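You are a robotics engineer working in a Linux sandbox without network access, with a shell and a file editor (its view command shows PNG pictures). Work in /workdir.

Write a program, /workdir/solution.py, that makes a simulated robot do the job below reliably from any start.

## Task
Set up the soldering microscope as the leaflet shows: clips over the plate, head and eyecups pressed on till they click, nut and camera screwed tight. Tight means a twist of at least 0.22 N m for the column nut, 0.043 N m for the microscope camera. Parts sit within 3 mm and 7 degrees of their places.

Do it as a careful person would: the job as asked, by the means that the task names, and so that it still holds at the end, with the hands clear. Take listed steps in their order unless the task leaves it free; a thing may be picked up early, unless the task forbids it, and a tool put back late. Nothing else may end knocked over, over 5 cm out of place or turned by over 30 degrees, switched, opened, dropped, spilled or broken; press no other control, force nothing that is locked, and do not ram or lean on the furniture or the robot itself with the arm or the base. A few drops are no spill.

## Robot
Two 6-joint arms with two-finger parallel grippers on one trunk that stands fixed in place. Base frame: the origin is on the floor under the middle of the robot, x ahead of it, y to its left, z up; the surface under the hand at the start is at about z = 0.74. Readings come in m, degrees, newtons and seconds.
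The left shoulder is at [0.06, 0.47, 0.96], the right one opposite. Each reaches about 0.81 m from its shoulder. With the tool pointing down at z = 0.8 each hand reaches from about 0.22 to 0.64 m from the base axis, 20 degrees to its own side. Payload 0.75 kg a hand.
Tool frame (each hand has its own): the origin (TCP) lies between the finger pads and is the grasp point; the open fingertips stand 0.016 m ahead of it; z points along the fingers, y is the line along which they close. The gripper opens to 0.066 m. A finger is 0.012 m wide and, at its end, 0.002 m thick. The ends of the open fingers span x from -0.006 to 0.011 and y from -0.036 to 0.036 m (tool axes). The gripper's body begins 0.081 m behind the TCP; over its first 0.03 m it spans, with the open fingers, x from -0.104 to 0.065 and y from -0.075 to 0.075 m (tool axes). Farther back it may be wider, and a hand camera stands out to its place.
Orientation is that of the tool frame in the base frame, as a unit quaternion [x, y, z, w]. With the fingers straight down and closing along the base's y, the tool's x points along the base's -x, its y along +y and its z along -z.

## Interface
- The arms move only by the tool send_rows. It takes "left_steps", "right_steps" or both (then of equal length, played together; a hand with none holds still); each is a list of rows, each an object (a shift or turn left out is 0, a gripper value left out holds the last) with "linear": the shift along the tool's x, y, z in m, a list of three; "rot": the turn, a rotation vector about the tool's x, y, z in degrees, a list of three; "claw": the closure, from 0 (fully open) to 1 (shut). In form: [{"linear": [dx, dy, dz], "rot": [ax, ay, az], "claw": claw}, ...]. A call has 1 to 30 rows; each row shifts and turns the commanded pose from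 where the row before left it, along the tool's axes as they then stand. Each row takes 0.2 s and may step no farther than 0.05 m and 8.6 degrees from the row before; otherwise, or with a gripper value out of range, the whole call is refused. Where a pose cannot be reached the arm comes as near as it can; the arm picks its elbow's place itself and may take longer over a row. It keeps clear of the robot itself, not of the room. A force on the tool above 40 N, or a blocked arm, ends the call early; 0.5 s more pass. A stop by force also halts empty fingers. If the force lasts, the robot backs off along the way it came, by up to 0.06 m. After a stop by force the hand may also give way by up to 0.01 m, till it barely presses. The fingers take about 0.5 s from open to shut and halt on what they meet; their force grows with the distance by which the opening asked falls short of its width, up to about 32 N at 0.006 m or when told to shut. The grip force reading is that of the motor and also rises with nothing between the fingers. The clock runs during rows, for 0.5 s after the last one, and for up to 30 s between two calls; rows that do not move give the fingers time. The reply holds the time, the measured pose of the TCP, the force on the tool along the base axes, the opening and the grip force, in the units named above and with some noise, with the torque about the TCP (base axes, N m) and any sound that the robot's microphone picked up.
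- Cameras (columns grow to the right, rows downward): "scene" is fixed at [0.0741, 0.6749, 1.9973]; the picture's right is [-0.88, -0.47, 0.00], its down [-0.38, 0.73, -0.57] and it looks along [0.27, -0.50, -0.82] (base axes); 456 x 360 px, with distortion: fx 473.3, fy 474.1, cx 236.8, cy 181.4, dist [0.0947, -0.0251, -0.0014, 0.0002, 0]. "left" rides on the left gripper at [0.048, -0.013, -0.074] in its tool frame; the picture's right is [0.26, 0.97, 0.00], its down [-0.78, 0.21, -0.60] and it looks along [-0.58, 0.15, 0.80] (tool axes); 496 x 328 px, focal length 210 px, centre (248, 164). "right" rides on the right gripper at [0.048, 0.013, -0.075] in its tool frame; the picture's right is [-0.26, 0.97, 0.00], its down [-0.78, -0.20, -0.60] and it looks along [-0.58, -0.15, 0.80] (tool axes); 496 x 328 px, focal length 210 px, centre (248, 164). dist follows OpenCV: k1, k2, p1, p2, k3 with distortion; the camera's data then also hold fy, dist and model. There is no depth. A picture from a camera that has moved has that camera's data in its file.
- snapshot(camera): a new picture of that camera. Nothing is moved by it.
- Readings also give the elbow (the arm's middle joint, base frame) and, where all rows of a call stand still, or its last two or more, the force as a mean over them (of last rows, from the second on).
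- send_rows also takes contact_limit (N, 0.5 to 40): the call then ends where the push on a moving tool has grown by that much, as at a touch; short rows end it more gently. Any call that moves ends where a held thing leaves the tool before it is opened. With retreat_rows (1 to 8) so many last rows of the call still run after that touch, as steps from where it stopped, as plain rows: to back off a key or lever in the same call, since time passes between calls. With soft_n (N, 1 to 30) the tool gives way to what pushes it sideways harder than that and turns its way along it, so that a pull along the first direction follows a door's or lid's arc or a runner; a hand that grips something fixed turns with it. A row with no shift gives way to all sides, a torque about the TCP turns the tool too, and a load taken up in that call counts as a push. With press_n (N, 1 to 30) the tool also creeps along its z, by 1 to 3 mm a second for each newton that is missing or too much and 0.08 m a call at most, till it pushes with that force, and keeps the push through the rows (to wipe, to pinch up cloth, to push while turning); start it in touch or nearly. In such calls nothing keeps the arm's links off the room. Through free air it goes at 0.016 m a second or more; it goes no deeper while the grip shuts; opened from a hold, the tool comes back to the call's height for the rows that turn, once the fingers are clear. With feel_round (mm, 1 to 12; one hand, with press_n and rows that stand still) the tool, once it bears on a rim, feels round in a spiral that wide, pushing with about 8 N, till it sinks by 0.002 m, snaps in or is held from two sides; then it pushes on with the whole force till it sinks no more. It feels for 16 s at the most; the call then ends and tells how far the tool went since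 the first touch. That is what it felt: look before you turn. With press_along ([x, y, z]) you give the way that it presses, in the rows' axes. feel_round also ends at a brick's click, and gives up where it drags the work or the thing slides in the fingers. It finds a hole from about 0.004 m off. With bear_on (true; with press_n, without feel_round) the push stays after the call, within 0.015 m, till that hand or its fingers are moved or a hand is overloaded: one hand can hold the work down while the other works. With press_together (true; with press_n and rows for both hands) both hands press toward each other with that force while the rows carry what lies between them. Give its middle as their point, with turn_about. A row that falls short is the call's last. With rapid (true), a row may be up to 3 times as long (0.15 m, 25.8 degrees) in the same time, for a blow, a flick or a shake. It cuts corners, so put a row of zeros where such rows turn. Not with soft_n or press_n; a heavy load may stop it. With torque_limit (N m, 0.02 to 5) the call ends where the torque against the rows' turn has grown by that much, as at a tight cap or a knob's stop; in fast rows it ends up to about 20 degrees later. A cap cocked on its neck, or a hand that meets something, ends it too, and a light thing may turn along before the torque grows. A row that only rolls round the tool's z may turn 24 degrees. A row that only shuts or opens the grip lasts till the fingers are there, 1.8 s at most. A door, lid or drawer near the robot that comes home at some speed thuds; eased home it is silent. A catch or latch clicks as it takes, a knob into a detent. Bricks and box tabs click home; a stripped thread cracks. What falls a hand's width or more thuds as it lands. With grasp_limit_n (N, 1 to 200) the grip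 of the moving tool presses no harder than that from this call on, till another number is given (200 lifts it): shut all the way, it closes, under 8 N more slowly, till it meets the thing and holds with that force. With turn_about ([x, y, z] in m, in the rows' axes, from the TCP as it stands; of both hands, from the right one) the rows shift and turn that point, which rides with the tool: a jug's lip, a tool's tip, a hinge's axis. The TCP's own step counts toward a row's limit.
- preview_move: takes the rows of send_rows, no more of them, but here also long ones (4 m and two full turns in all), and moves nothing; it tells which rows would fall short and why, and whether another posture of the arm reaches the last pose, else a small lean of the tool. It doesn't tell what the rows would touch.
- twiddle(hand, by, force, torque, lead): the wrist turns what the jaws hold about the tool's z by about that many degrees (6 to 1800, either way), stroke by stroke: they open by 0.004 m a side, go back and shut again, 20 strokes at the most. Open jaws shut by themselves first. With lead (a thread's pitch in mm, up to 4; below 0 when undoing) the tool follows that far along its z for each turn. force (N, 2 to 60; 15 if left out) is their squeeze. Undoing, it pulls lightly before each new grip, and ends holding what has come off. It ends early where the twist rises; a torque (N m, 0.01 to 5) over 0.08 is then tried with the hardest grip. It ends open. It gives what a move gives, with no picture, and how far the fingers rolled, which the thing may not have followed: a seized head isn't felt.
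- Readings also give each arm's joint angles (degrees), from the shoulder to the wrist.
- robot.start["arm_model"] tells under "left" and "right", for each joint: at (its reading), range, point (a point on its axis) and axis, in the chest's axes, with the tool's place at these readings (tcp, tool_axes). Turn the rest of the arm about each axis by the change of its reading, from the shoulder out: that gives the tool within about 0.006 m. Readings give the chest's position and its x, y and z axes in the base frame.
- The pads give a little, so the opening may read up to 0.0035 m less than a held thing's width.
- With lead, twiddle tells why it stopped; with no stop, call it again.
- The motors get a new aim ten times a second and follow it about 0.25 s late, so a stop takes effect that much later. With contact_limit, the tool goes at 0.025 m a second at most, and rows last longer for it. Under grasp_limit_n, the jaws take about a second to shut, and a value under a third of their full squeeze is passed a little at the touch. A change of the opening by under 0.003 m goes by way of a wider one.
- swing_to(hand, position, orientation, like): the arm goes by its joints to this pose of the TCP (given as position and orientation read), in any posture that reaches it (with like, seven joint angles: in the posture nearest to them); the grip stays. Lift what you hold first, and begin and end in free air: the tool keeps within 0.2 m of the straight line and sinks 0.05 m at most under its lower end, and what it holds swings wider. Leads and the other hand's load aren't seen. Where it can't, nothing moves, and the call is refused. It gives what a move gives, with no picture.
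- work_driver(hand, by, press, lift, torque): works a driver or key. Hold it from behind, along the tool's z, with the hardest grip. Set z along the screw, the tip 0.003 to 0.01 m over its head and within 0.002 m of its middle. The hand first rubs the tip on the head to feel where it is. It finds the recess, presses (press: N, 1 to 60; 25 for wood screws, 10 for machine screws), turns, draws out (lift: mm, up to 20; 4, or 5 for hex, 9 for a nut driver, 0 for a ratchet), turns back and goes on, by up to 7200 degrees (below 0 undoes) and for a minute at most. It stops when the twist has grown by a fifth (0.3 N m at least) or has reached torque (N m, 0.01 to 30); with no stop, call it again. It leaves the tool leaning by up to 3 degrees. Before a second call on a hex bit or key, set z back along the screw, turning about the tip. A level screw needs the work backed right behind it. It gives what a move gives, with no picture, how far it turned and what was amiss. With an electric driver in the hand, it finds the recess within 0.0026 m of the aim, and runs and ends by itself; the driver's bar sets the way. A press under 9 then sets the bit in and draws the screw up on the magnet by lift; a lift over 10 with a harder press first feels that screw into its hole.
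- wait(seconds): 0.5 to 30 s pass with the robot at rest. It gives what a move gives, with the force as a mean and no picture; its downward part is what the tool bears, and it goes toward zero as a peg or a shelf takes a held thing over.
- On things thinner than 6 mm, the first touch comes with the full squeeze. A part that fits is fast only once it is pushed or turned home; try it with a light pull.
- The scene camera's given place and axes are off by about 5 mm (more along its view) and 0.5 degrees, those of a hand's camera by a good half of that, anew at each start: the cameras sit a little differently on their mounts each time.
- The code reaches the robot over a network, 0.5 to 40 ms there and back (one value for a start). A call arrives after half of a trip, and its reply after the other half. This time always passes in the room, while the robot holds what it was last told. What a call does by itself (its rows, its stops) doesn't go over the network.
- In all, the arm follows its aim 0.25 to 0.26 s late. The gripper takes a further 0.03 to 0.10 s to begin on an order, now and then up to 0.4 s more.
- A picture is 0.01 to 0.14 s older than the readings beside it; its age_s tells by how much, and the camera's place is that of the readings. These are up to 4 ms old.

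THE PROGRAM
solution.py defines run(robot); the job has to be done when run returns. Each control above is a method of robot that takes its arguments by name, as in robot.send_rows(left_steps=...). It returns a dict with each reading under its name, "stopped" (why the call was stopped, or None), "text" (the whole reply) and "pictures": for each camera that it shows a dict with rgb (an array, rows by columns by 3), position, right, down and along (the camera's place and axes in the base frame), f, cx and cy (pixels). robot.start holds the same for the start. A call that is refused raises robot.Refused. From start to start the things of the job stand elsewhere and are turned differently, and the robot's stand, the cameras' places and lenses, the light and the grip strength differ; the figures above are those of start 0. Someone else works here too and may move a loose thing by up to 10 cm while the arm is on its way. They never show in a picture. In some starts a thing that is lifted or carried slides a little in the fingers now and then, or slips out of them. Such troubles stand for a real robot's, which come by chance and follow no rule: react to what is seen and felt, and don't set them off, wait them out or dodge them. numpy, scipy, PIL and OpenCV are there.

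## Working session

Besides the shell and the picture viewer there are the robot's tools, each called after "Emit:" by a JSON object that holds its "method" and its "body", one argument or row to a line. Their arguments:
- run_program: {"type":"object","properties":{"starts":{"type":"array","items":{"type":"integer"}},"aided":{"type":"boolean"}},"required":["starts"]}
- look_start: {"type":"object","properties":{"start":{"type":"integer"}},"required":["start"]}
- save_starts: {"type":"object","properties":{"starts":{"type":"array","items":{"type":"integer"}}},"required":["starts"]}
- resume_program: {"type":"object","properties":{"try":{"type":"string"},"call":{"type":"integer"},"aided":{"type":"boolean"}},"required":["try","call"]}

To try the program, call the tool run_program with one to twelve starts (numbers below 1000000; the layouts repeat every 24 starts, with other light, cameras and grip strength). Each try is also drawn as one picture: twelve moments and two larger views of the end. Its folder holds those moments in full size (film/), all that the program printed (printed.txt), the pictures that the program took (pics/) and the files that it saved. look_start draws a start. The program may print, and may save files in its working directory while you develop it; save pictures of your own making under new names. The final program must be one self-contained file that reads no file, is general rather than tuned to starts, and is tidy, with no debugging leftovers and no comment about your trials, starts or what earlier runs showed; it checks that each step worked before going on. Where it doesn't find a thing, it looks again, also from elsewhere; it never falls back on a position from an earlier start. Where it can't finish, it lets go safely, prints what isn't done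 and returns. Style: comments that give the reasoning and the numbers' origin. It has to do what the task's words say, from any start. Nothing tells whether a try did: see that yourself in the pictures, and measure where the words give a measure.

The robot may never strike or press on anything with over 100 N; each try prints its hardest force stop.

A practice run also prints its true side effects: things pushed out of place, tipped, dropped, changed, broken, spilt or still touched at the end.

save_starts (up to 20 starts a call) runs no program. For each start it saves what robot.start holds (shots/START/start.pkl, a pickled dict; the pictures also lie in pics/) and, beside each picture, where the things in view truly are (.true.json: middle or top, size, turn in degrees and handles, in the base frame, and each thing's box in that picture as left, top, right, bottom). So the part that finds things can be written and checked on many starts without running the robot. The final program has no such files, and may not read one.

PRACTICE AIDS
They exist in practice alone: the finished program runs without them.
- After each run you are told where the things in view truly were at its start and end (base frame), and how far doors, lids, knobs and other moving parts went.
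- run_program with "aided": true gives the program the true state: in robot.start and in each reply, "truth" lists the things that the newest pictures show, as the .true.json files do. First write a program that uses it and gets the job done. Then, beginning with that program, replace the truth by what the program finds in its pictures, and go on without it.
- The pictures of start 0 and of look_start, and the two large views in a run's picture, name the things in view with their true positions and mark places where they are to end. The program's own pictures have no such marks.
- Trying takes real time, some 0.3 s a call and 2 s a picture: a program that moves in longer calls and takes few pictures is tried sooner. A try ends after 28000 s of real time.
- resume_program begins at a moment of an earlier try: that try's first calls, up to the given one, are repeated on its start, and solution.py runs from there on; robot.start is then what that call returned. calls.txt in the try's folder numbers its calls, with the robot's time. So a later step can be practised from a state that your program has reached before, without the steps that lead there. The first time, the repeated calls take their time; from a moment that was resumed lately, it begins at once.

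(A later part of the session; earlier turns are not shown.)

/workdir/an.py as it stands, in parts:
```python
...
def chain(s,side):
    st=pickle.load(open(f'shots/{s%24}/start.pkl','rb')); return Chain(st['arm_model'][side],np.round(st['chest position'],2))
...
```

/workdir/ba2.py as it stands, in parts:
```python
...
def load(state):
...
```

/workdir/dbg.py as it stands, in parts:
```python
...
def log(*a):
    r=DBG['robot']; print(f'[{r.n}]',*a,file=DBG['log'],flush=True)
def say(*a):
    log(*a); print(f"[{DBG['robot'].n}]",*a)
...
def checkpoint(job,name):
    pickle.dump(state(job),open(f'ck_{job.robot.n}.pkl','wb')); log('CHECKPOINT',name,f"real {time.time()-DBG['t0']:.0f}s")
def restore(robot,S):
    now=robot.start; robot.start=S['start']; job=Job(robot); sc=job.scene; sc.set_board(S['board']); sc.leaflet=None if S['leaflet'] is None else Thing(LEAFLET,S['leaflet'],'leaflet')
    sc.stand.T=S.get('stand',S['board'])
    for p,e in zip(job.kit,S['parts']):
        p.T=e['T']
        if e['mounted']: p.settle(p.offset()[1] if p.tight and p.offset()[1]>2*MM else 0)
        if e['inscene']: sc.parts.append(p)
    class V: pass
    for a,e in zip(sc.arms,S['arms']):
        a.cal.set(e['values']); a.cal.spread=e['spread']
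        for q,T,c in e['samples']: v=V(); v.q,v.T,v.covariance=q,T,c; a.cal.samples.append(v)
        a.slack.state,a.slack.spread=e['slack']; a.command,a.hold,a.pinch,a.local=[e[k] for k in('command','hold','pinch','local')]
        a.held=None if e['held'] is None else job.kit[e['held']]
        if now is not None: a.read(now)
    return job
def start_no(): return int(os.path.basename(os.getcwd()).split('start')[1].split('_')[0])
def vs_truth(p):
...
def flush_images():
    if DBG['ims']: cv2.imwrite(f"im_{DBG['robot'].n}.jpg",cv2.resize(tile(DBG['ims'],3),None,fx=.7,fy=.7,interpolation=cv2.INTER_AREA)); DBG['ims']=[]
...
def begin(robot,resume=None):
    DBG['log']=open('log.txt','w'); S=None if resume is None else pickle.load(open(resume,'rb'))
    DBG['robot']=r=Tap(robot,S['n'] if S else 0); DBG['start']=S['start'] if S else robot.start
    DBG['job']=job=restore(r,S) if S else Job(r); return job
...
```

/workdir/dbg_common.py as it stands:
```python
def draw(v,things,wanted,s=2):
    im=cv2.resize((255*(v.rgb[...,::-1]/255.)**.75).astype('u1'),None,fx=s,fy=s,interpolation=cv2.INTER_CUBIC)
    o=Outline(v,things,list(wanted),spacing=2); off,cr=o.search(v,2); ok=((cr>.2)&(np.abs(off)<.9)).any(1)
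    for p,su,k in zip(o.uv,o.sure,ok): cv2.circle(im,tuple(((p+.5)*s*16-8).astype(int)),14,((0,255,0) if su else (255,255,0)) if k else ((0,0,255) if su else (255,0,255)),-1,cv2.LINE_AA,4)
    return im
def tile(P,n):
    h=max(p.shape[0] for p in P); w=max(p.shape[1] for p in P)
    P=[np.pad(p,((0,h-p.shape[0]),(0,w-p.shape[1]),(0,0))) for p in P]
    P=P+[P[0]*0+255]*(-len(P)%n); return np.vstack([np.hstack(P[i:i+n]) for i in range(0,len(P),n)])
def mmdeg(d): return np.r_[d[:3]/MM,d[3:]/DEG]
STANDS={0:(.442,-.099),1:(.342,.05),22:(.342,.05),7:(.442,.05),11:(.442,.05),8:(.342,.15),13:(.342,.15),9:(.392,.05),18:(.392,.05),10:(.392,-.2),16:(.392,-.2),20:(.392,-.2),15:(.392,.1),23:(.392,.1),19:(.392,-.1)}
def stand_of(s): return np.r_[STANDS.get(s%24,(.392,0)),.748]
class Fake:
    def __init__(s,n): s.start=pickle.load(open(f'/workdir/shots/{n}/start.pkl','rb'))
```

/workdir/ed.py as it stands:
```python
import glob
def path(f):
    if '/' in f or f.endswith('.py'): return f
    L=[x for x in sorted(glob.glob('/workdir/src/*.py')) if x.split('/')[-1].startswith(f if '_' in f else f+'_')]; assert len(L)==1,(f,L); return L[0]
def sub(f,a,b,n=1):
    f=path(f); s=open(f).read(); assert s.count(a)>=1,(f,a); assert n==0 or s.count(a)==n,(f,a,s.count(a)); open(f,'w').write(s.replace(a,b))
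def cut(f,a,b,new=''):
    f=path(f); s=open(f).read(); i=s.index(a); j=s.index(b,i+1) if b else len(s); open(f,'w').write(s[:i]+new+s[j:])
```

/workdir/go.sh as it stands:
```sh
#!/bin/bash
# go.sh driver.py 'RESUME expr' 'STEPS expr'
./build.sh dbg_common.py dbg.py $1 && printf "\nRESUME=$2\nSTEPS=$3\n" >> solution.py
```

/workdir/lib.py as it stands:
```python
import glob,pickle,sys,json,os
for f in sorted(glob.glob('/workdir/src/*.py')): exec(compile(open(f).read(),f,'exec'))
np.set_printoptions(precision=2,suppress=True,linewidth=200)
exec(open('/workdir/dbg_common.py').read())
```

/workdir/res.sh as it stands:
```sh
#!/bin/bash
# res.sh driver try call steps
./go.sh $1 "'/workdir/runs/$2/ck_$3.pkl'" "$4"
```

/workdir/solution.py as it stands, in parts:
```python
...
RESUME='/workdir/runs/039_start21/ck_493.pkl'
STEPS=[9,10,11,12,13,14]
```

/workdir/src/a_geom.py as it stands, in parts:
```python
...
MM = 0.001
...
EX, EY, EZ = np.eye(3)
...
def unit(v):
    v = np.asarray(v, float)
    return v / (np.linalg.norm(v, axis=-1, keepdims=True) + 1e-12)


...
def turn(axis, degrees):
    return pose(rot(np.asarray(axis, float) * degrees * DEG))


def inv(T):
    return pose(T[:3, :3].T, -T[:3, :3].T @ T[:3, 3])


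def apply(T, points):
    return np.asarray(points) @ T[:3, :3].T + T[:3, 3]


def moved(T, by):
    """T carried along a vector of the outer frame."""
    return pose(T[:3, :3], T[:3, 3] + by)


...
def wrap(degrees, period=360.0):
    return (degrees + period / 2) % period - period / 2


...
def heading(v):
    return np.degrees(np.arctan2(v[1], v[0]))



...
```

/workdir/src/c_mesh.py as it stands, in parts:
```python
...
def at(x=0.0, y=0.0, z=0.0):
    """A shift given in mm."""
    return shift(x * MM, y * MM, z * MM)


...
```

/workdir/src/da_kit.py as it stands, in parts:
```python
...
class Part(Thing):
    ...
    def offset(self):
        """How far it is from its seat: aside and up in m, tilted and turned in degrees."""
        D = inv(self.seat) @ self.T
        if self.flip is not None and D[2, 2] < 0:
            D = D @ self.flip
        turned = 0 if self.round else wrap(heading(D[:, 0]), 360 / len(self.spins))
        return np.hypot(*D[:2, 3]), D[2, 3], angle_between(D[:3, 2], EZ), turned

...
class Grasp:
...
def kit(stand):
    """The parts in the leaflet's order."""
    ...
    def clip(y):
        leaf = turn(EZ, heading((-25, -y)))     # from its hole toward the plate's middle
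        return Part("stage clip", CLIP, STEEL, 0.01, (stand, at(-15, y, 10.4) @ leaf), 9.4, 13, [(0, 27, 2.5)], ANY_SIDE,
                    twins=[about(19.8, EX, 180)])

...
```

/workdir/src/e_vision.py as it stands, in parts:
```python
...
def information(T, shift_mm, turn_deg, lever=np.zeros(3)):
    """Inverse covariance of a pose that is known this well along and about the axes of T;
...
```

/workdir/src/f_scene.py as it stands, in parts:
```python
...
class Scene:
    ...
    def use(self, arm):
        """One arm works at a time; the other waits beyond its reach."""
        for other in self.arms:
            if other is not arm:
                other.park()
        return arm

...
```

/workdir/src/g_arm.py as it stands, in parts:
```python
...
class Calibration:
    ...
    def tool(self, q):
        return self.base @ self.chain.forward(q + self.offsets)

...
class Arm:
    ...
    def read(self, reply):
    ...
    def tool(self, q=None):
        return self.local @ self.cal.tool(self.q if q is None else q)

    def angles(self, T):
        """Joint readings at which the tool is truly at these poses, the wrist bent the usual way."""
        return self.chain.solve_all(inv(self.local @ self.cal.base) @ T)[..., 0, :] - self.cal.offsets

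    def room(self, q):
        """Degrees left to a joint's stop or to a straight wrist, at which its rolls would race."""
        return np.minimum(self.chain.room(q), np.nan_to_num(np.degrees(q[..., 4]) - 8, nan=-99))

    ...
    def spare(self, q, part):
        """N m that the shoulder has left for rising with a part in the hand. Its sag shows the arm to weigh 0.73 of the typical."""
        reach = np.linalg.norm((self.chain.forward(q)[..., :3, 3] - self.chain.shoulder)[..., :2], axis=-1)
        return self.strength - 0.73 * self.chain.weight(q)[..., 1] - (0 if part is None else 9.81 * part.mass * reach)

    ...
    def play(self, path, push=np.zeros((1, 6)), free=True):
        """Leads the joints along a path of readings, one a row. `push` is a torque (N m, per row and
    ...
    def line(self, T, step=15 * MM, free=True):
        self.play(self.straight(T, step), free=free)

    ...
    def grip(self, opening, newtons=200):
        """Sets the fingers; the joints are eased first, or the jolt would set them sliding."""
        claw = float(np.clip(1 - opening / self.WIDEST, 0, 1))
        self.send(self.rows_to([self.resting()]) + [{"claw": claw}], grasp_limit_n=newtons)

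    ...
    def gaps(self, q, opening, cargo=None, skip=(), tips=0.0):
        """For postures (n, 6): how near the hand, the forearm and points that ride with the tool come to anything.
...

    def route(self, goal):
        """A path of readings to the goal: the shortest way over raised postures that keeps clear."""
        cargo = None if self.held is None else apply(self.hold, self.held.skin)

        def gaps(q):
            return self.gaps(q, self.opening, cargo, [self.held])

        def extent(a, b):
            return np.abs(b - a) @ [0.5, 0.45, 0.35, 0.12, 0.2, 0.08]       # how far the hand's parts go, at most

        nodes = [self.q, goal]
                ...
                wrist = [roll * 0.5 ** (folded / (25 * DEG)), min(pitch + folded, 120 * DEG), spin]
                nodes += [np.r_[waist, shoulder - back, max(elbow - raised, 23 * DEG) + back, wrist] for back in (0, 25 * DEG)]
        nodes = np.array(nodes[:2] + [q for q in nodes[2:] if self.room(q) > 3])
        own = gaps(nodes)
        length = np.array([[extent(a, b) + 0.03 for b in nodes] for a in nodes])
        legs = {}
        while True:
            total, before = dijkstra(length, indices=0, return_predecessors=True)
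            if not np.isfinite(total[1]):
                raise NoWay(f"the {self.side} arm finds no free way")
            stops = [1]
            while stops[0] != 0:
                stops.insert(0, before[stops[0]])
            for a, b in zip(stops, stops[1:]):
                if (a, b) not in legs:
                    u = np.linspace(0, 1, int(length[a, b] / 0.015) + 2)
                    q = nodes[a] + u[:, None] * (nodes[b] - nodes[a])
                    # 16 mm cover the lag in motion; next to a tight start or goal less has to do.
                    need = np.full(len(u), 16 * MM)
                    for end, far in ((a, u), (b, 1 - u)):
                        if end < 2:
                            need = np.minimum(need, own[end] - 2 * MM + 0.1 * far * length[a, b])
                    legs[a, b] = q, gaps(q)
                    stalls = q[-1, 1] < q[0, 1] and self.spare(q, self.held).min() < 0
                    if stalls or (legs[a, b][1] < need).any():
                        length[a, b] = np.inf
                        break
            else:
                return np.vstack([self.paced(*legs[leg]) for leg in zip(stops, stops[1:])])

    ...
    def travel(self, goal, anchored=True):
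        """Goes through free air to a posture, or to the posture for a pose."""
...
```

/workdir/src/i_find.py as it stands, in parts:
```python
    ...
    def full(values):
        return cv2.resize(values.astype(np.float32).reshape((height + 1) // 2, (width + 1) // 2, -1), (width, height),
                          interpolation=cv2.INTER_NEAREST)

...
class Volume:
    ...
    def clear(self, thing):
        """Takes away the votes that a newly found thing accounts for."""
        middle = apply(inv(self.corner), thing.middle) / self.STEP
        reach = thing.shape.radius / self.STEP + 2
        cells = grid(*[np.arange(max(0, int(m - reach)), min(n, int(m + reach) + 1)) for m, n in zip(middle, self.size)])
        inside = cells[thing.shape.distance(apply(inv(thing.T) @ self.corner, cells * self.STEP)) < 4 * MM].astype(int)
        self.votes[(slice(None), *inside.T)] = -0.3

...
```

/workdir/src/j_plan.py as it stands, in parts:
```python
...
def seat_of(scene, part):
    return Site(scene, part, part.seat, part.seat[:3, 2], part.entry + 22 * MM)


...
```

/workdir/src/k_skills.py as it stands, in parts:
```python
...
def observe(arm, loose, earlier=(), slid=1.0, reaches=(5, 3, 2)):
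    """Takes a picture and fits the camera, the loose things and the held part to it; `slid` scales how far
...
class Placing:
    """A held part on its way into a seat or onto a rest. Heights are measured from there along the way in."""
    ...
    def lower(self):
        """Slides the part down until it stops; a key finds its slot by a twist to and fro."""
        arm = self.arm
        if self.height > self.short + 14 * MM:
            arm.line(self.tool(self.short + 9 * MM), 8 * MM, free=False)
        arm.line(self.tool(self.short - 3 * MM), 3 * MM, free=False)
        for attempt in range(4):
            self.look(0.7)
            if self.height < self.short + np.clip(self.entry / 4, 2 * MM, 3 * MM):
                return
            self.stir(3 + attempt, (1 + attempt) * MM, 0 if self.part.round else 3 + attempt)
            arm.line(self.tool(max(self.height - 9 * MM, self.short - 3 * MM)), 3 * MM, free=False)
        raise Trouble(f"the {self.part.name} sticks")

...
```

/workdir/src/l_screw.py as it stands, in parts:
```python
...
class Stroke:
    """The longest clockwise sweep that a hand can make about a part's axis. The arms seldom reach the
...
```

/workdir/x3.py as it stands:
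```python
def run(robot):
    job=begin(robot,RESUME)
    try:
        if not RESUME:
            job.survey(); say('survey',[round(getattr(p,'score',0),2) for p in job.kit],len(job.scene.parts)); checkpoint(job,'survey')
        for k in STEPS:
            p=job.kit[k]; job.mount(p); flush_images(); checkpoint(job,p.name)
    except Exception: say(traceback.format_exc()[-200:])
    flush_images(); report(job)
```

```bash
cd /workdir; sed -n '/^\[511\]/,$p' runs/042_start21/log.txt | grep -v "off seat" | sed -e 's/look local \[[^]]*\] stand \[[^]]*\]/look/' | grep -v "   line\|mass" | cut -c1-220; ls runs/042_start21
```

```text
[511]  touch() h 19.0 -> 5.8 off [ 0.8  0.7  0.6 -0.1 -0.2] F [-1.4 -1.3 -1.5]
[512] look 0.80 | zoom body 0.00/0 d[-0. -0. -0. -0.  0.  0.] truth-me [0.5 0.7 0.2] tilt 0/0 | held 0.62/510 d[-0.   0.1  0.1  0.1  1.3  0.2] truth-me [ 1.   0.4 -0.6] tilt 1/1
[513]  stir(5, 0) h 5.7 -> 5.3 off [ 0.  -0.3 -0.2 -0.1 -0.1] F [ 8.1 12.3  2.1]
[514]  stir(9, 0) h 5.3 -> 4.4 off [ 0.2 -0.7 -0.5 -0.5  0.2] F [-3.1 -2.   8.1]
[515]  stir(13, 0) h 4.4 -> 3.4 off [ 0.6 -1.6 -0.9 -0.8  0.3] F [ 3.9  6.4 16.8]
[516] REPLY send_rows None {'heard': 'snap'}
[516]  stir(16, 0) h 3.4 -> 1.3 off [ 0.4 -3.  -1.3 -1.   0.5] F [ 2.4  6.2 17.2]
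[517]  stir(1, 0) h 1.3 -> 1.0 off [ 0.8 -0.1  0.2  0.2  0.4] F [2.3 2.2 5.5]
[518] look 0.70 | zoom body 0.00/0 d[-0. -0. -0.  0.  0. -0.] truth-me [0.5 0.9 0.2] tilt 1/0 | held 0.68/501 d[-0.2 -0.1 -0.5  0.1 -0.5  1.1] truth-me [ 0.3 -0.2 -0.5] tilt 2/1
[518]  click() h 19.0 -> 1.6 off [ 1.   0.8  0.8  0.3 -0.7] F [2.3 2.2 5.5]
[519]   grip 45.6 -> 45.5 0.1 [-0.2 -0.3 -0.1 -0.1 -0.1 -0. ]
[522] look 0.63 | microscope head 0.56/577 d[-0.1  0.8 -0.5  1.  -0.4 -0.4] truth-me [ 0.6 -0.4  0.1] tilt 2/2
[522] settle microscope head [ 1.9  1.1  1.8 -1.1]
[522] CHECKPOINT microscope head real 69s
[522] PLAN eyepiece right cost 0.6 lean 10 final True 1s
[525]   grip 66.0 -> 65.8 0.1 [-0.6 -0.3 -0.2  0.1  0.1 -0.1]
[526] look 0.77 | eyepiece 0.84/169 d[ 0.7  1.8 -0.2  2.3 -0.6 -0.4] truth-me [-0.4 -0.3  0.6] tilt 0/1
[528] look 0.79 | eyepiece 0.82/370 d[-0.1  0.  -0.3 -0.1  0.5 -0.8] truth-me [-0.5 -0.4  0.9] tilt 0/1
[529]   grip 53.8 -> 54.1 0.1 [-0.1  0.4 -0.4  0.2 -0.   0. ]
[532]   grip 0.0 -> 28.5 33.1 [-0.2 -0.3 -0.  -0.   0.1 -0.2]
[534] look 0.76 | held 0.62/204 d[-0.8 -0.2  0.5 -0.3  3.9  0.1] truth-me [-1.  -0.4  1.4] tilt 0/4
[537] look 0.68 | microscope head 0.76/342 d[-0.2  0.5  0.4  0.9  0.4 -0.7] truth-me [1.5 0.1 0.7] tilt 2/1 | held 0.72/234 d[ 0.4  0.  -0.6  0.5 -2.8 -0.2] truth-me [ 0.8 -1.3  2.3] tilt 28/29
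[539] look 0.76 | microscope head 0.76/393 d[-0.3  0.1  0.5  0.9  0.4  0.1] truth-me [1.5 0.2 0.5] tilt 2/1 | held 0.72/234 d[ 0.  -0.   0.  -0.1 -0.   0. ] truth-me [ 0.8 -0.7  1.9] tilt 29/30
[541]  touch() h 31.0 -> 16.7 off [-8.7  1.8  0.1 -0.1  0.5] F [ 5.1 15.   3.1]
[541]  enter() h 31.0 -> 16.7 off [-8.7  1.8  0.1 -0.1  0.5] F [ 5.1 15.   3.1]
[544] look 0.65 | microscope head 0.75/421 d[-0.2  0.3  0.1 -0.4 -0.3 -0.2] truth-me [0.9 0.7 0.1] tilt 1/0 | held 0.62/167 d[ 0.2 -0.  -0.3 -0.3  2.7  0.1] truth-me [0.4 0.2 1. ] tilt 31/32
[544]  lower() h 16.7 -> -0.6 off [ 0.3  0.3 -0.3 -1.2  0. ] F [ 2.1 11.4 11.2]
[545]   grip 45.8 -> 45.6 0.0 [ 0.1 -0.3 -0.   0.  -0.  -0. ]
[548] look 0.74 | eyepiece 0.85/147 d[ 1.7 -2.8  0.4 -4.2 -2.9 -2.5] truth-me [-0.4 -0.1  1.4] tilt 31/35
[548] settle eyepiece [ 3.1 -1.3  6.5  0. ]
[548] CHECKPOINT eyepiece real 115s
[548] PLAN eyepiece right cost 5.0 lean 135 final False 3s
[551]   grip 66.0 -> 65.8 0.1 [ 0.4 -0.1 -0.6  0.  -0.2 -0. ]
[552] look 0.00 | eyepiece 0.68/229 d[-1.4 -0.1 -2.2 -0.2 -2.1 -0.4] truth-me [0.6 0.3 1.5] tilt 180/178
[554] look 0.00 | eyepiece 0.57/474 d[ 0.2 -0.2 -0.7  0.2  0.4 -0.8] truth-me [0.6 0.4 2.1] tilt 180/178
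[555]   grip 53.8 -> 54.0 0.0 [ 0.3 -0.1  0.  -0.  -0.2  0.1]
[559]   grip 0.0 -> 28.8 33.2 [ 0.1 -0.  -0.5 -0.   0.   0. ]
[561] look 0.00 | held 0.51/291 d[-0.5 -0.2  0.  -0.1 -1.4 -0. ] truth-me [0.7 0.2 2.6] tilt 180/177
[564] look 0.00 | held 0.73/280 d[ 1.4  0.2 -2.1  1.2  3.1  0.9] truth-me [-0.5  0.7 -0. ] tilt 93/93
[566] look 0.00 | held 0.72/290 d[ 0.   0.  -0.1 -0.  -0.1 -0. ] truth-me [-0.5  0.4  0. ] tilt 90/90
[568]  touch() h 14.1 -> -0.4 off [ 1.9  1.1 -0.2 -0.2  0. ] F [-8.3 -6.4  7.7]
[568]  enter() h 14.1 -> -0.4 off [ 1.9  1.1 -0.2 -0.2  0. ] F [-8.3 -6.4  7.7]
[570] look 0.00 | held 0.75/293 d[ 0.1  0.  -0.1  0.   0.1  0. ] truth-me [ 0.  -0.1  0.3] tilt 89/90
[570]  lower() h -0.4 -> -0.3 off [ 2.   1.1 -0.1 -0.6 -0.1] F [5.4 4.9 0.3]
[571]   grip 41.8 -> 42.8 0.1 [ 0.   0.2 -0.1 -0.  -0.   0. ]
[574] look 0.00 | eyepiece 0.86/216 d[ 3.   0.8  0.  -0.2  0.6 -0.1] truth-me [0.1 1.1 0.3] tilt 90/90
[574] PLAN eyepiece right cost 3.1 lean 50 final True 0s
[577]   grip 66.0 -> 65.9 0.1 [-0.1 -0.3 -0.7  0.1  0.1  0.1]
[578] look 0.00 | eyepiece 0.77/166 d[-0.8  0.6 -0.   1.5  1.1  0.7] truth-me [0.6 0.4 1.2] tilt 90/92
[580] look 0.00 | eyepiece 0.79/355 d[ 0.1  0.  -0.1 -0.6  0.1 -0.2] truth-me [0.6 0.4 1.1] tilt 90/91
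[581]   grip 41.8 -> 41.8 0.1 [-0.3  0.3  0.3  0.2  0.   0.1]
[584]   grip 0.0 -> 28.7 33.1 [ 0.1  0.1 -0.3  0.   0.  -0. ]
[586] look 0.00 | held 0.74/192 d[ 0.2 -0.2  0.4  0.7  0.6 -1. ] truth-me [ 0.2 -0.1  0.9] tilt 90/92
[590] look 0.00 | microscope head 0.86/247 d[ 0.3  0.7  0.1  0.1 -0.5  0.5] truth-me [ 0.4 -0.6  0. ] tilt 1/0 | held 0.65/233 d[ 0.4  0.1 -2.3  0.5 -1.3 -0.2] truth-me [-0.7  1.1 -1. ] tilt 29/30
[592] look 0.00 | microscope head 0.81/387 d[ 0.4  0.4  0.3 -0.1 -0.8 -0.3] truth-me [ 0.5 -0.4 -0.1] tilt 1/1 | held 0.76/220 d[ 0.1  0.1 -0.2 -0.   0.   0.1] truth-me [-0.8  0.5 -0.8] tilt 30/30
[594]  touch() h 30.7 -> 20.8 off [-10.3   1.3   0.3   0.2  -0.1] F [-2.  -3.2  7.5]
[595]  stir(3.0, 0.002) h 20.8 -> 9.6 off [-0.1 -6.4 -1.9 -1.7 -0.3] F [ 6.6  9.5 -0.5]
[595]  enter() h 30.7 -> 9.6 off [-0.1 -6.4 -1.9 -1.7 -0.3] F [ 6.6  9.5 -0.5]
[597] look 0.00 | microscope head 0.74/533 d[-0.2  0.5  0.3 -0.1 -0.1  1.3] truth-me [ 0.7 -0.4 -0.2] tilt 1/0 | held 0.61/141 d[-0.3 -0.1  0.2  0.  -0.1 -0. ] truth-me [-0.2  0.2 -1.2] tilt 30/31
[597]  lower() h 9.6 -> 1.3 off [ 0.6 -0.3  0.1 -0.6 -1.3] F [-0.3 -1.1  7.4]
[598]   grip 45.8 -> 45.7 0.1 [-0.6 -1.5 -0.5 -0.4  0.2  0.1]
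[601] look 0.00 | eyepiece 0.56/91 d[-1.3 -0.4 -1.4 -0.3 -0.4 -0.3] truth-me [ 0.3 -0.6 -0.8] tilt 31/31
[601] settle eyepiece [0.6 0.8 1.5 0. ]
[601] CHECKPOINT eyepiece real 219s
[601] PLAN eyecup left cost 7.2 lean 40 final True 0s
[604]   grip 51.4 -> 51.3 0.1 [-0.4  0.2  0.4  0.  -0.  -0. ]
[607] look 0.49 | eyecup 0.96/138 d[-0.5 -0.1 -0.1 -0.4  0.7  0.6] truth-me [-0.5 -0.6 -0.4] tilt 0/0
[609] look 0.48 | eyecup 0.97/297 d[-0.1 -0.2  0.2 -0.1 -0.  -0.2] truth-me [-0.4 -0.5 -0.6] tilt 0/0
[610]   grip 44.4 -> 44.0 0.0 [ 1.3  0.3  1.4  0.1 -0.1  0.3]
[614]   grip 0.0 -> 33.7 32.8 [ 0.2  0.1 -0.1  0.  -0.2  0. ]
[616] look 0.00 | held 0.87/172 d[ 0.8  0.  -0.9  0.1  0.3 -0.1] truth-me [ 0.3 -0.6 -0.6] tilt 1/0
[616] , line 1260, in travel
    path = self.route(goal)
  File "solution.py", line 1220, in route
    raise NoWay(f"the {self.side} arm finds no free way")
<run_path>.NoWay: the left arm finds no free way

calls.txt
ck_522.pkl
ck_548.pkl
ck_601.pkl
film
film.png
im_522.jpg
im_548.jpg
im_580.jpg
im_601.jpg
im_616.jpg
log.txt
obs.pkl
pics
printed.txt
solution.py
```

```bash
cd /workdir; cat > off.py <<'E'
from lib import *
import pickle,glob
_d=open('/workdir/dbg.py').read(); exec(_d[_d.index('def restore'):_d.index('def start_no')])
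def load_ck(f):
    S=pickle.load(open(f,'rb'))
    class R: start=None
    return restore(R,S)
def obs(run):
    f=open(glob.glob(f'/workdir/runs/{run}_*')[0]+'/obs.pkl','rb'); O=[]
    while True:
        try: O.append(pickle.load(f))
        except EOFError: return O
E
cat > t19.py <<'E'
from off import *
job=load_ck('runs/042_start21/ck_601.pkl'); sc=job.scene; o=obs('042')[-1]; arm=sc.arms[0]; part=job.kit[12]
sc.arms[1].q=sc.arms[1].parking
arm.q=arm.angles(o['T']@inv(o['mount'])); arm.opening=o['opening']; arm.held=part; arm.hold=o['hold']; part.T=arm.tool()@arm.hold
P=Placing(arm,seat_of(sc,part),True); g=arm.angles(P.tool(P.entry+22*MM))
print(np.degrees(arm.q),np.degrees(g),arm.spare(arm.q,part),arm.spare(g,part),arm.room(g))
cargo=apply(arm.hold,part.skin)
print(arm.gaps(np.array([arm.q,g]),arm.opening,cargo,[part])/MM)
T=arm.tool(g); inward = unit((arm.chain.shoulder - T[:3, 3]) * [1, 1, 0])
for up,back in ((.04, 0), (.1, 0), (.2, 0), (.05, .05), (.12, .1), (.25, .15)):
    q=arm.angles(moved(T,up*EZ+back*inward)); print(up,back,np.degrees(q),arm.room(q))
T=arm.tool(); inward = unit((arm.chain.shoulder - T[:3, 3]) * [1, 1, 0])
for up,back in ((.04, 0), (.1, 0), (.2, 0), (.05, .05), (.12, .1), (.25, .15)):
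    q=arm.angles(moved(T,up*EZ+back*inward)); print(up,back,np.degrees(q),arm.room(q), arm.gaps(np.linspace(arm.q,q,8),arm.opening,cargo,[part])/MM)
for t in sc.things: print(t.name,[round(arm.gaps(q[None],arm.opening,cargo,[x for x in sc.things if x is not t])[0]/MM) for q in (arm.q,g)],end='; ')
E
python3 t19.py
```

```text
[-38.22  55.17  63.39  -4.61  21.71   9.52] [-56.48  26.09  54.92 -13.21  96.83 115.08] 1.1001755872596697 2.547692762438059 29.168333270985247
[11.1  22.02]
0.04 0 [-56.48  29.    42.23 -13.66 106.34 112.73] 19.66210118906952
0.1 0 [-56.47    nan    nan    nan    nan    nan] -99.0
0.2 0 [-56.46    nan    nan    nan    nan    nan] -99.0
0.05 0.05 [-55.71  16.01  60.84 -13.39 101.05 114.83] 24.946379034773777
0.12 0.1 [-54.74   9.76  55.68 -14.25 112.34 112.88] 13.663490583477259
0.25 0.15 [-53.48    nan    nan    nan    nan    nan] -99.0
0.04 0 [-38.22  50.93  63.42  -3.85  25.9    8.69] 17.900429585152917 [11.1  10.73 10.76 10.77 10.77 10.76 10.73 10.7 ]
0.1 0 [-38.21  45.82  61.06  -2.99  33.35   7.71] 24.176614812022414 [11.1  10.96 10.82 10.73 10.73 11.63 18.78 23.66]
0.2 0 [-38.21  41.56  49.52  -2.09  49.14   6.54] 28.43711296288897 [11.1  10.25 10.04 17.45 28.04 30.   30.   30.  ]
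0.05 0.05 [-38.11  40.55  81.7   -5.84  18.04  10.88] 10.035571148368902 [11.1   9.9  10.42  9.45 10.68 14.12 19.02 24.82]
0.12 0.1 [-37.98  25.34  93.86  -5.21  21.09  10.29] 13.088088759557667 [11.1  10.39  9.82 18.46 29.03 30.   30.   30.  ]
0.25 0.15 [-37.8    7.85  93.58  -3.01  38.82   7.86] 30.820064225266 [11.1  10.56 24.95 30.   30.   30.   30.   30.  ]
table [28, 30]; board [30, 30]; holders [30, 30]; stand [27, 30]; trunk [30, 30]; leaflet [20, 30]; stage plate [30, 30]; stage clip [30, 30]; long spacer [18, 30]; focus arm [11, 30]; red collar [30, 30]; column nut [30, 30]; ring light [30, 30]; zoom body [30, 30]; microscope head [30, 30]; eyepiece [30, 22]; eyepiece [30, 30]; eyecup [-5, 30]; eyecup [30, 30]; camera adapter [30, 30]; microscope camera [30, 30]; 
```

```bash
cd /workdir; cat > e.py <<'E'
from ed import *
sub('g_arm','def route(self, goal):','def route(self, goal, margin=16 * MM):')
sub('g_arm','''        """A path of readings to the goal: the shortest way over raised postures that keeps clear."""''',
'''        """A path of readings to the goal: the shortest way over raised postures that keeps clear.
        The margin covers the lag at full speed; a narrow way is gone slowly and does with less."""''')
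sub('g_arm','''            if not np.isfinite(total[1]):
                raise''','''            if not np.isfinite(total[1]) and margin > 7 * MM:
                return self.route(goal, 0.63 * margin)
            if not np.isfinite(total[1]):
                raise''')
sub('g_arm','''                    # 16 mm cover the lag in motion; next to a tight start or goal less has to do.
                    need = np.full(len(u), 16 * MM)
                    for end, far in ((a, u), (b, 1 - u)):
                        if end < 2:
                            need = np.minimum(need, own[end] - 2 * MM + 0.1 * far * length[a, b])''','''                    need = np.full(len(u), margin)
                    for end, far in ((a, u), (b, 1 - u)):
                        if end < 2:             # next to a tight start or goal less has to do
                            need = np.minimum(need, own[end] - 2 * MM + 6 * margin * far * length[a, b])''')
sub('k_sk','np.clip(self.entry / 4, 2 * MM, 3 * MM)','np.clip(self.entry / 5, 2 * MM, 4 * MM)')
E
python3 e.py && ./res.sh x3.py 042_start21 601 '[12,13,14,15]'
```

```text
2233 solution.py
```

Emit:
{"method": "resume_program", "body": {
  "try": "042_start21",
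  "call": 601,
  "aided": true
}}

```text
start 21: the program ran to its end; ended at 1145 s after 110 calls; force stops 0; side effects: none; picture: runs/043_start21/film.png
truly, at the start (base frame, m): stage plate middle [0.271, 0.173, 0.753], turned -123.0 degrees; stage clip middle [0.38, 0.428, 0.745], turned 129.0 degrees; stage clip middle [0.341, 0.346, 0.753], turned -174.0 degrees; long spacer middle [0.441, 0.306, 0.785], turned 88.0 degrees; focus arm middle [0.444, 0.236, 0.773], turned -90.0 degrees; red collar middle [0.362, 0.12, 0.754], turned 84.0 degrees; ring light middle [0.501, 0.404, 0.759], turned 5.0 degrees; zoom body middle [0.579, -0.038, 0.785], turned 63.0 degrees; eyepiece middle [0.394, -0.205, 0.773], turned 71.0 degrees; eyepiece middle [0.317, -0.453, 0.765], turned -30.0 degrees; camera adapter middle [0.312, -0.267, 0.776], turned -132.0 degrees; column nut middle [0.492, 0.336, 0.756], turned -90.0 degrees; microscope head middle [0.394, -0.4, 0.781], turned 94.0 degrees; eyecup middle [0.589, 0.046, 0.748], turned -127.0 degrees; eyecup middle [0.497, -0.384, 0.754], turned -78.0 degrees; microscope camera middle [0.607, -0.118, 0.761], turned -96.0 degrees
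truly, at the end (base frame, m): stage plate middle [0.353, 0.002, 0.773], turned -148.0 degrees; stage clip middle [0.38, 0.428, 0.745], turned 129.0 degrees; stage clip middle [0.37, 0.035, 0.776], turned -25.0 degrees; long spacer middle [0.458, 0.002, 0.819], turned 90.0 degrees; focus arm middle [0.4, 0.002, 0.882], turned -90.0 degrees; red collar middle [0.458, 0.002, 0.913], turned 89.0 degrees; ring light middle [0.352, 0.001, 0.865], turned -59.0 degrees; zoom body middle [0.359, 0.002, 0.891], turned -89.0 degrees; eyepiece middle [0.32, 0.034, 0.996], turned 168.0 degrees; eyepiece middle [0.318, -0.028, 0.996], turned -9.0 degrees; camera adapter middle [0.364, 0.001, 0.994], turned -59.0 degrees; column nut middle [0.458, 0.002, 0.927], turned 1.0 degrees; microscope head middle [0.344, 0.002, 0.964], turned -92.0 degrees; eyecup middle [0.307, 0.034, 1.019], turned 107.0 degrees; eyecup middle [0.305, -0.028, 1.019], turned 85.0 degrees; microscope camera middle [0.364, 0.001, 1.04], turned -33.0 degrees
[601] PLAN eyecup left cost 7.2 lean 40 final True 0s
[631] PLAN eyecup right cost 0.5 lean 0 final True 1s
[660] PLAN camera adapter right cost 1.2 lean 20 final True 1s
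[686] PLAN microscope camera right cost 4.9 lean 40 final True 0s
```

```bash
cd /workdir; cat > lg.sh <<'E'
#!/bin/bash
# lg.sh RUN FROM [TO]
awk -v a=$2 -v b=${3:-99999} '{n=substr($1,2)+0} /^\[/{p=(n>=a&&n<=b)} p' runs/$1*/log.txt | grep -v "off seat" | sed -e 's/look local \[[^]]*\] stand \[[^]]*\]/look/' | grep -v "${X:-   line\|mass}" | cut -c1-${W:-200}
E
chmod +x lg.sh; ./lg.sh 043 616; ls runs/043_start21; python3 -c "
import cv2
im=cv2.imread('runs/043_start21/film.png')[600:]; cv2.imwrite('v/a.png',im)"
```

```text
[619] look 0.72 | eyepiece 0.82/153 d[ 0.1  0.8 -0.  -0.1 -0.  -0.1] truth-me [-0.9 -0.  -0.1] tilt 31/30 | held 0.80/167 d[ 0.2 -0.1 -0.4  0.1 -0.4 -0.1] truth-me [-1.1  0.3 -0.1] tilt 30/29
[621] look 0.49 | eyepiece 0.79/140 d[-0.7  0.5 -0.3 -0.1 -0.1 -0.1] truth-me [-0.2 -0.3  0.1] tilt 31/30 | held 0.82/164 d[ 0.  -0.  -0.1  0.   0.  -0. ] truth-me [-1.1 -0.7  0.1] tilt 31/30
[623]  touch() h 15.1 -> 3.3 off [-0.8 -0.3 -0.3 -0.6 -0. ] F [-0.6 -0.8  3.6]
[624] look 0.63 | eyepiece 0.86/70 d[-0.   0.2 -0.2 -0.1 -0.   0.1] truth-me [-1.1 -1.6 -0. ] tilt 31/30 | held 0.83/163 d[ 0.  0. -0. -0. -0.  0.] truth-me [-1.3 -1.1  0. ] tilt 32/31
[625] REPLY send_rows None {'heard': 'snap'}
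[625]  stir(5, 0) h 3.3 -> -1.4 off [ 7.1  4.5  1.  -2.1  0.1] F [-7.2  2.9  2.2]
[626]  stir(1, 0) h -1.4 -> -0.5 off [ 3.6  1.9  0.3 -0.7  0.4] F [-2.2  2.8  4.7]
[627] look 0.51 | eyepiece 0.70/61 d[ 0.2  2.2 -0.4 -0.1  0.1 -0.1] truth-me [ 1.6 -1.8  1.2] tilt 29/30 | held 0.85/175 d[-0.4  0.1  0.4 -0.2 -2.7  0.2] truth-me [ 2.1 -1.9  1.4] tilt 29/29
[627]  click() h 15.1 -> 0.3 off [ 0.1  0.2 -0.4  1.3  0.1] F [-2.2  2.8  4.7]
[628]   grip 51.4 -> 51.0 0.1 [ 0.5  0.2 -0.   0.1 -0.  -0.1]
[631] look 0.56 | eyecup 0.88/138 d[-0.5  1.3 -0.7 -0.9 -1.1 -0.2] truth-me [ 1.7 -2.3  1.1] tilt 30/30
[631] settle eyecup [1.1 0.  1.  0. ]
[631] CHECKPOINT eyecup real 263s
[631] PLAN eyecup right cost 0.5 lean 0 final True 1s
[636]   grip 66.0 -> 66.3 0.1 [ 0.1  0.1 -0.1  0.   0.  -0.1]
[637] look 0.00 | eyecup 0.57/168 d[-0.6 -0.8  0.1 -4.4  1.6  0.4] truth-me [-0.3  0.5 -1.1] tilt 28/26
[639] look 0.00 | eyecup 0.68/369 d[-0.1 -0.  -0.2 -0.2  0.5  0.1] truth-me [-0.2  0.5 -0.9] tilt 28/26
[640]   grip 59.4 -> 58.9 0.1 [ 0.5  0.1 -0.2 -0.2 -0.1  0. ]
[643]   grip 0.0 -> 33.7 32.9 [-1.  -0.2 -0.6 -0.2  0.3  0.1]
[645] look 0.00 | held 0.71/230 d[-0.6 -0.1 -1.1  0.3  2.4  0. ] truth-me [0.2 0.7 0.9] tilt 30/28
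[648] look 0.73 | eyepiece 0.76/110 d[-0.1 -1.  -0.2  0.1 -0.1  0. ] truth-me [ 0.4 -1.2  0.9] tilt 30/30 | held 0.69/215 d[-0.  -0.1  0.1 -1.   1.2  0.3] truth-me [ 1.1 -1.6  1.2] tilt 30/29
[650] look 0.76 | eyepiece 0.79/113 d[-0.4 -0.3 -0.4  0.  -0.1  0. ] truth-me [ 0.4 -0.7  1. ] tilt 30/30 | held 0.71/226 d[ 0.   0.  -0.1 -0.3  0.4  0. ] truth-me [ 0.1 -1.4  0.6] tilt 31/30
[652]  touch() h 17.6 -> 4.3 off [-2.6  0.4  0.4 -0.1  0.4] F [-0.3  1.6  5.3]
[653] look 0.74 | eyepiece 0.73/102 d[-0.1 -0.3 -0.5 -0.1 -0.1 -0. ] truth-me [ 0.  -0.4  1.1] tilt 30/30 | held 0.81/207 d[ 0.  -0.   0.   0.8  0.5  0. ] truth-me [ 0.6 -1.   1.6] tilt 31/31
[654] REPLY send_rows None {'heard': 'snap'}
[654]  stir(5, 0) h 4.2 -> -0.2 off [ 1.2 -2.8 -0.1  0.6 -0.3] F [-4.  -3.2  1. ]
[655]  stir(1, 0) h -0.2 -> -0.2 off [ 1.  -1.3  0.  -0.1 -0.2] F [-0.4  4.4 10.1]
[656] look 0.67 | eyepiece 0.27/64 d[-0.6 -0.6 -0.4  0.1 -0.   0. ] truth-me [ 1.4 -2.1  1. ] tilt 30/30 | held 0.82/203 d[-0.1  0.  -0.1 -0.3 -0.3  0.1] truth-me [-1.  -1.   1.7] tilt 30/30
[656]  click() h 17.6 -> -1.2 off [ 2.2 -1.1  0.3  0.2 -0.5] F [-0.4  4.4 10.1]
[657]   grip 51.4 -> 51.7 0.0 [-0.6  1.  -0.7  0.2 -0.1  0.3]
[660] look 0.75 | eyecup 0.81/151 d[-0.3 -1.5 -0.9  0.5  0.2  0.4] truth-me [-1.8 -1.3  1.5] tilt 30/29
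[660] settle eyecup [ 2.4 -1.8  0.8  0. ]
[660] CHECKPOINT eyecup real 336s
[660] PLAN camera adapter right cost 1.2 lean 20 final True 1s
[663]   grip 66.0 -> 65.8 0.0 [ 0.2  0.3  0.   0.3 -0.1 -0.2]
[664] look 0.00 | camera adapter 0.73/260 d[ 1.1 -0.8 -0.6 -0.7  0.2 -1.1] truth-me [-0.9  0.3  0.6] tilt 0/0
[666] look 0.00 | camera adapter 0.75/559 d[-0.3  0.  -0.   0.2  0.5 -0.6] truth-me [-0.9  0.3  0.7] tilt 0/0
[667]   grip 53.8 -> 53.6 0.0 [ 0.3  0.4 -0.1 -0.  -0.1  0. ]
[670]   grip 0.0 -> 28.0 32.8 [ 0.2  1.1  0.   0.4 -0.1 -0.2]
[672] look 0.00 | held 0.67/336 d[ 0.  -0.2 -0.4  0.1  0.4  0.1] truth-me [-0.9  0.2  0.9] tilt 1/1
[675] look 0.93 | microscope head 0.55/327 d[-0.3 -1.2  0.7 -1.1 -0.1  0.3] truth-me [ 0.2  0.3 -0.8] tilt 0/1 | held 0.68/339 d[ 0.4  0.  -0.4  0.1 -0.9  0.1] truth-me [-1.  -0.   1.2] tilt 1/1
[677] look 0.92 | microscope head 0.51/339 d[-0.3 -1.4  0.7 -1.1 -0.1  0.2] truth-me [ 0.2  0.3 -0.9] tilt 0/1 | held 0.67/328 d[ 0.  -0.  -0.   0.   0.1  0. ] truth-me [-0.4 -0.1  0.7] tilt 1/1
[679]  touch() h 31.1 -> 16.9 off [ 0.2 -0.   0.1 -0.1 -0.1] F [10.  14.4  2.8]
[679]  enter() h 31.1 -> 16.9 off [ 0.2 -0.   0.1 -0.1 -0.1] F [10.  14.4  2.8]
[682] look 0.84 | microscope head 0.62/291 d[-1.  -1.5  0.5 -0.3  0.8  0.1] truth-me [ 0.4  0.9 -0.8] tilt 0/1 | held 0.64/294 d[-0.1 -0.1  0.1  0.1 -0.3  0. ] truth-me [-0.8 -0.9  0.9] tilt 1/1
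[682]  lower() h 16.9 -> -0.7 off [ 0.4  1.4 -0.3 -1.4 -0. ] F [ 9.1 14.1  4.4]
[683]   grip 45.8 -> 46.1 0.1 [ 0.4  0.2 -1.1  0.1  0.1  0. ]
[686] look 0.85 | camera adapter 0.74/239 d[ 0.2 -0.6 -0.7  0.1  0.7 -0.5] truth-me [-1.3 -0.3  1.6] tilt 0/1
[686] settle camera adapter [ 1.1 -1.5  0.7  0. ]
[686] CHECKPOINT camera adapter real 393s
[686] PLAN microscope camera right cost 4.9 lean 40 final True 0s
[689]   grip 66.0 -> 66.3 0.1 [-0.2  0.3 -0.4  0.3  0.  -0. ]
[690] look 0.00 | microscope camera 0.78/220 d[-0.9 -1.4  0.3 -1.4  0.8  0. ] truth-me [-0.9  0.1  0.4] tilt 0/1
[692] look 0.00 | microscope camera 0.79/477 d[ 0.1 -0.2  0.1  0.1 -0.  -0.1] truth-me [-1.   0.3  0.3] tilt 0/1
[693]   grip 63.2 -> 62.9 0.0 [ 0.5  0.3  0.5  0.2 -0.  -0.2]
[696]   grip 0.0 -> 39.0 32.9 [-0.1  0.  -0.4 -0.   0.   0.1]
[698] look 0.00 | held 0.73/289 d[-0.1  0.1 -0.5  0.4  0.5 -0.3] truth-me [-1.2  0.1  0.2] tilt 0/1
[701] look 0.57 | camera adapter 0.72/237 d[-0.3  0.5 -0.2 -0.1  0.  -0.1] truth-me [-0.8  0.2  0.3] tilt 0/1 | held 0.67/289 d[ 0.2 -0.  -0.6 -1.8  1.4  0.2] truth-me [-1.2  0.9  0.3] tilt 1/3
[703] look 0.43 | camera adapter 0.80/208 d[ 0.3  0.5 -0.1 -0.1 -0.1  0. ] truth-me [-1.3  0.   0.3] tilt 0/1 | held 0.74/288 d[-0.1  0.   0.4  1.1 -1.2 -0.1] truth-me [-0.7  0.1 -0.1] tilt 1/0
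[705]  touch() h 15.3 -> 4.2 off [ 0.6  0.3  0.2 -0.3  0. ] F [-2.1 -3.4  4.8]
[705]  enter() h 15.3 -> 4.2 off [ 0.6  0.3  0.2 -0.3  0. ] F [-2.1 -3.4  4.8]
[707] look 0.43 | camera adapter 0.78/108 d[ 1.   0.9  0.2 -0.1  0.1 -0.1] truth-me [-0.9  0.2  0. ] tilt 0/1 | held 0.69/287 d[ 0.   0.  -0.3 -1.2  1.3  0.3] truth-me [-0.6  0.6 -0.7] tilt 0/2
[707]  lower() h 4.2 -> 3.6 off [-1.4 -0.8  0.   1.   0.7] F [-2.5 -3.6  5.2]
[708]   grip 55.2 -> 55.1 0.0 [-0.2  0.2  0.2  0.   0.   0. ]
[711] look 0.57 | microscope camera 0.90/226 d[ 0.9  0.1 -0.4  0.2 -2.  -0.9] truth-me [-0.7 -0.5 -0.3] tilt 0/0
[711] settle microscope camera [ 0.8  3.2  1.  -0.2]
[711] CHECKPOINT microscope camera real 433s
calls.txt
ck_631.pkl
ck_660.pkl
ck_686.pkl
ck_711.pkl
film
film.png
im_631.jpg
im_660.jpg
im_686.jpg
im_711.jpg
log.txt
obs.pkl
pics
printed.txt
solution.py
```

View /workdir/v/a.png

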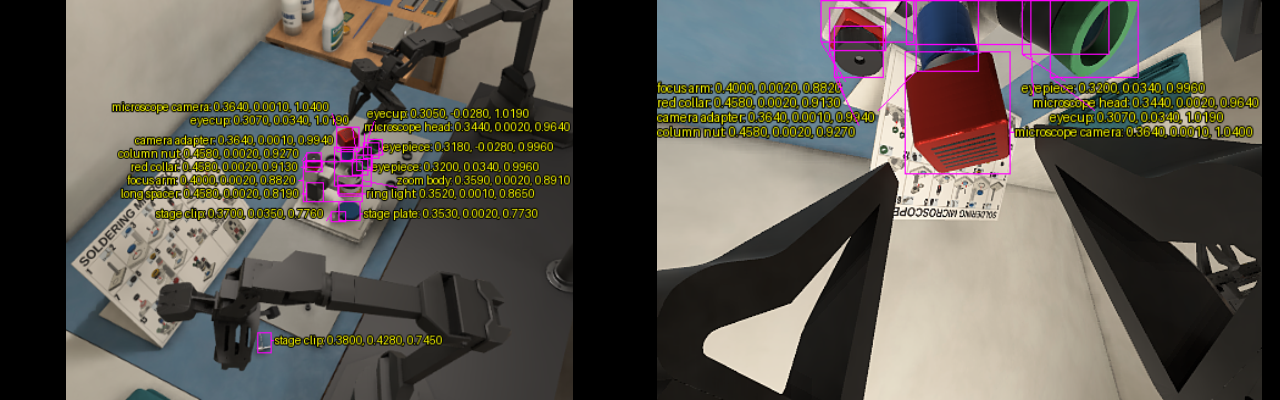

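```bash
cd /workdir; cat > x4.py <<'E'
def run(robot):
    job=begin(robot,RESUME); sc=job.scene; p=job.kit[15]
    try:
        st=Stroke(sc,p); say(st.arm.side,st.grasp.lean,st.first,st.last); arm=sc.use(st.arm)
        F=st.frame.copy(); G=st.grasp.T
        def tool(a): return F@turn(EZ,a)@G
        def tau(): return np.array(arm.reply[arm.side+'_moment'])@arm.tool()[:3,2]
        def yaw(): return heading((inv(F)@p.T)[:,0])
        def sweep_(a,b,free): arm.play(arm.angles(np.array([tool(x) for x in np.linspace(a,b,int(abs(a-b)/8)+2)[1:]])),free=free)
        def look():
            arm.snapshot_truth=None
            observe(arm,{p:information(p.T,(1,1,1),(1,1,12),p.T[:3,:3]@p.shape.middle)},reaches=(10,6,3,2))
            F[:3,3]=p.T[:3,3]
        def start(): return st.first-(st.first-yaw())%90
        def truth(): return [(x['centre'],x['yaw'],x['tilt']) for x in job.robot.truth if x['name'] in('microscope camera','camera adapter')]
        arm.grip(64*MM); arm.travel(tool(start())@at(z=-45)); look(); arm.line(tool(start())@at(z=-15)); look(); arm.line(tool(start()),5*MM)
        for k,N in enumerate(STEPS):
            a0=start(); arm.grip(0,newtons=N); out=[f'g{arm.opening/MM:.1f}/{arm.reply[arm.side+"_finger_force"]}']
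            A=np.linspace(a0,st.last+5,5)
            for a,b in zip(A,A[1:]):
                sweep_(a,b,False); out.append(f'{tau():.2f}/{arm.opening/MM:.1f}')
            arm.grip(64*MM); p.T=p.T@turn(EZ,A[-1]-a0); look()
            say(k,f'N {N} from {a0:.0f} to {A[-1]:.0f} yaw {wrap(yaw()-A[-1],90):.0f} h {p.offset()[1]/MM:.1f}',*out,truth())
            sweep_(A[-1],start(),True); checkpoint(job,'stroke')
    except Exception: say(traceback.format_exc()[-200:])
    flush_images()
E
cat > t19.py <<'E'
from off import *
job=load_ck('runs/043_start21/ck_711.pkl'); sc=job.scene; p=job.kit[15]
st=Stroke(sc,p); print(st.arm.side,st.grasp.lean,st.first,st.last,p.offset())
E
python3 t19.py; ./res.sh x4.py 043_start21 711 '[2]*20'
```

```text
left 30 310 210 (np.float64(6.206335383118183e-17), np.float64(0.004762685821210866), np.float64(0.00011459665254114654), np.float64(-0.17456281730999024))
2250 solution.py
```

```bash
cd /workdir; ./res.sh x4.py 043_start21 711 '[2]*18'
```

```text
2250 solution.py
```

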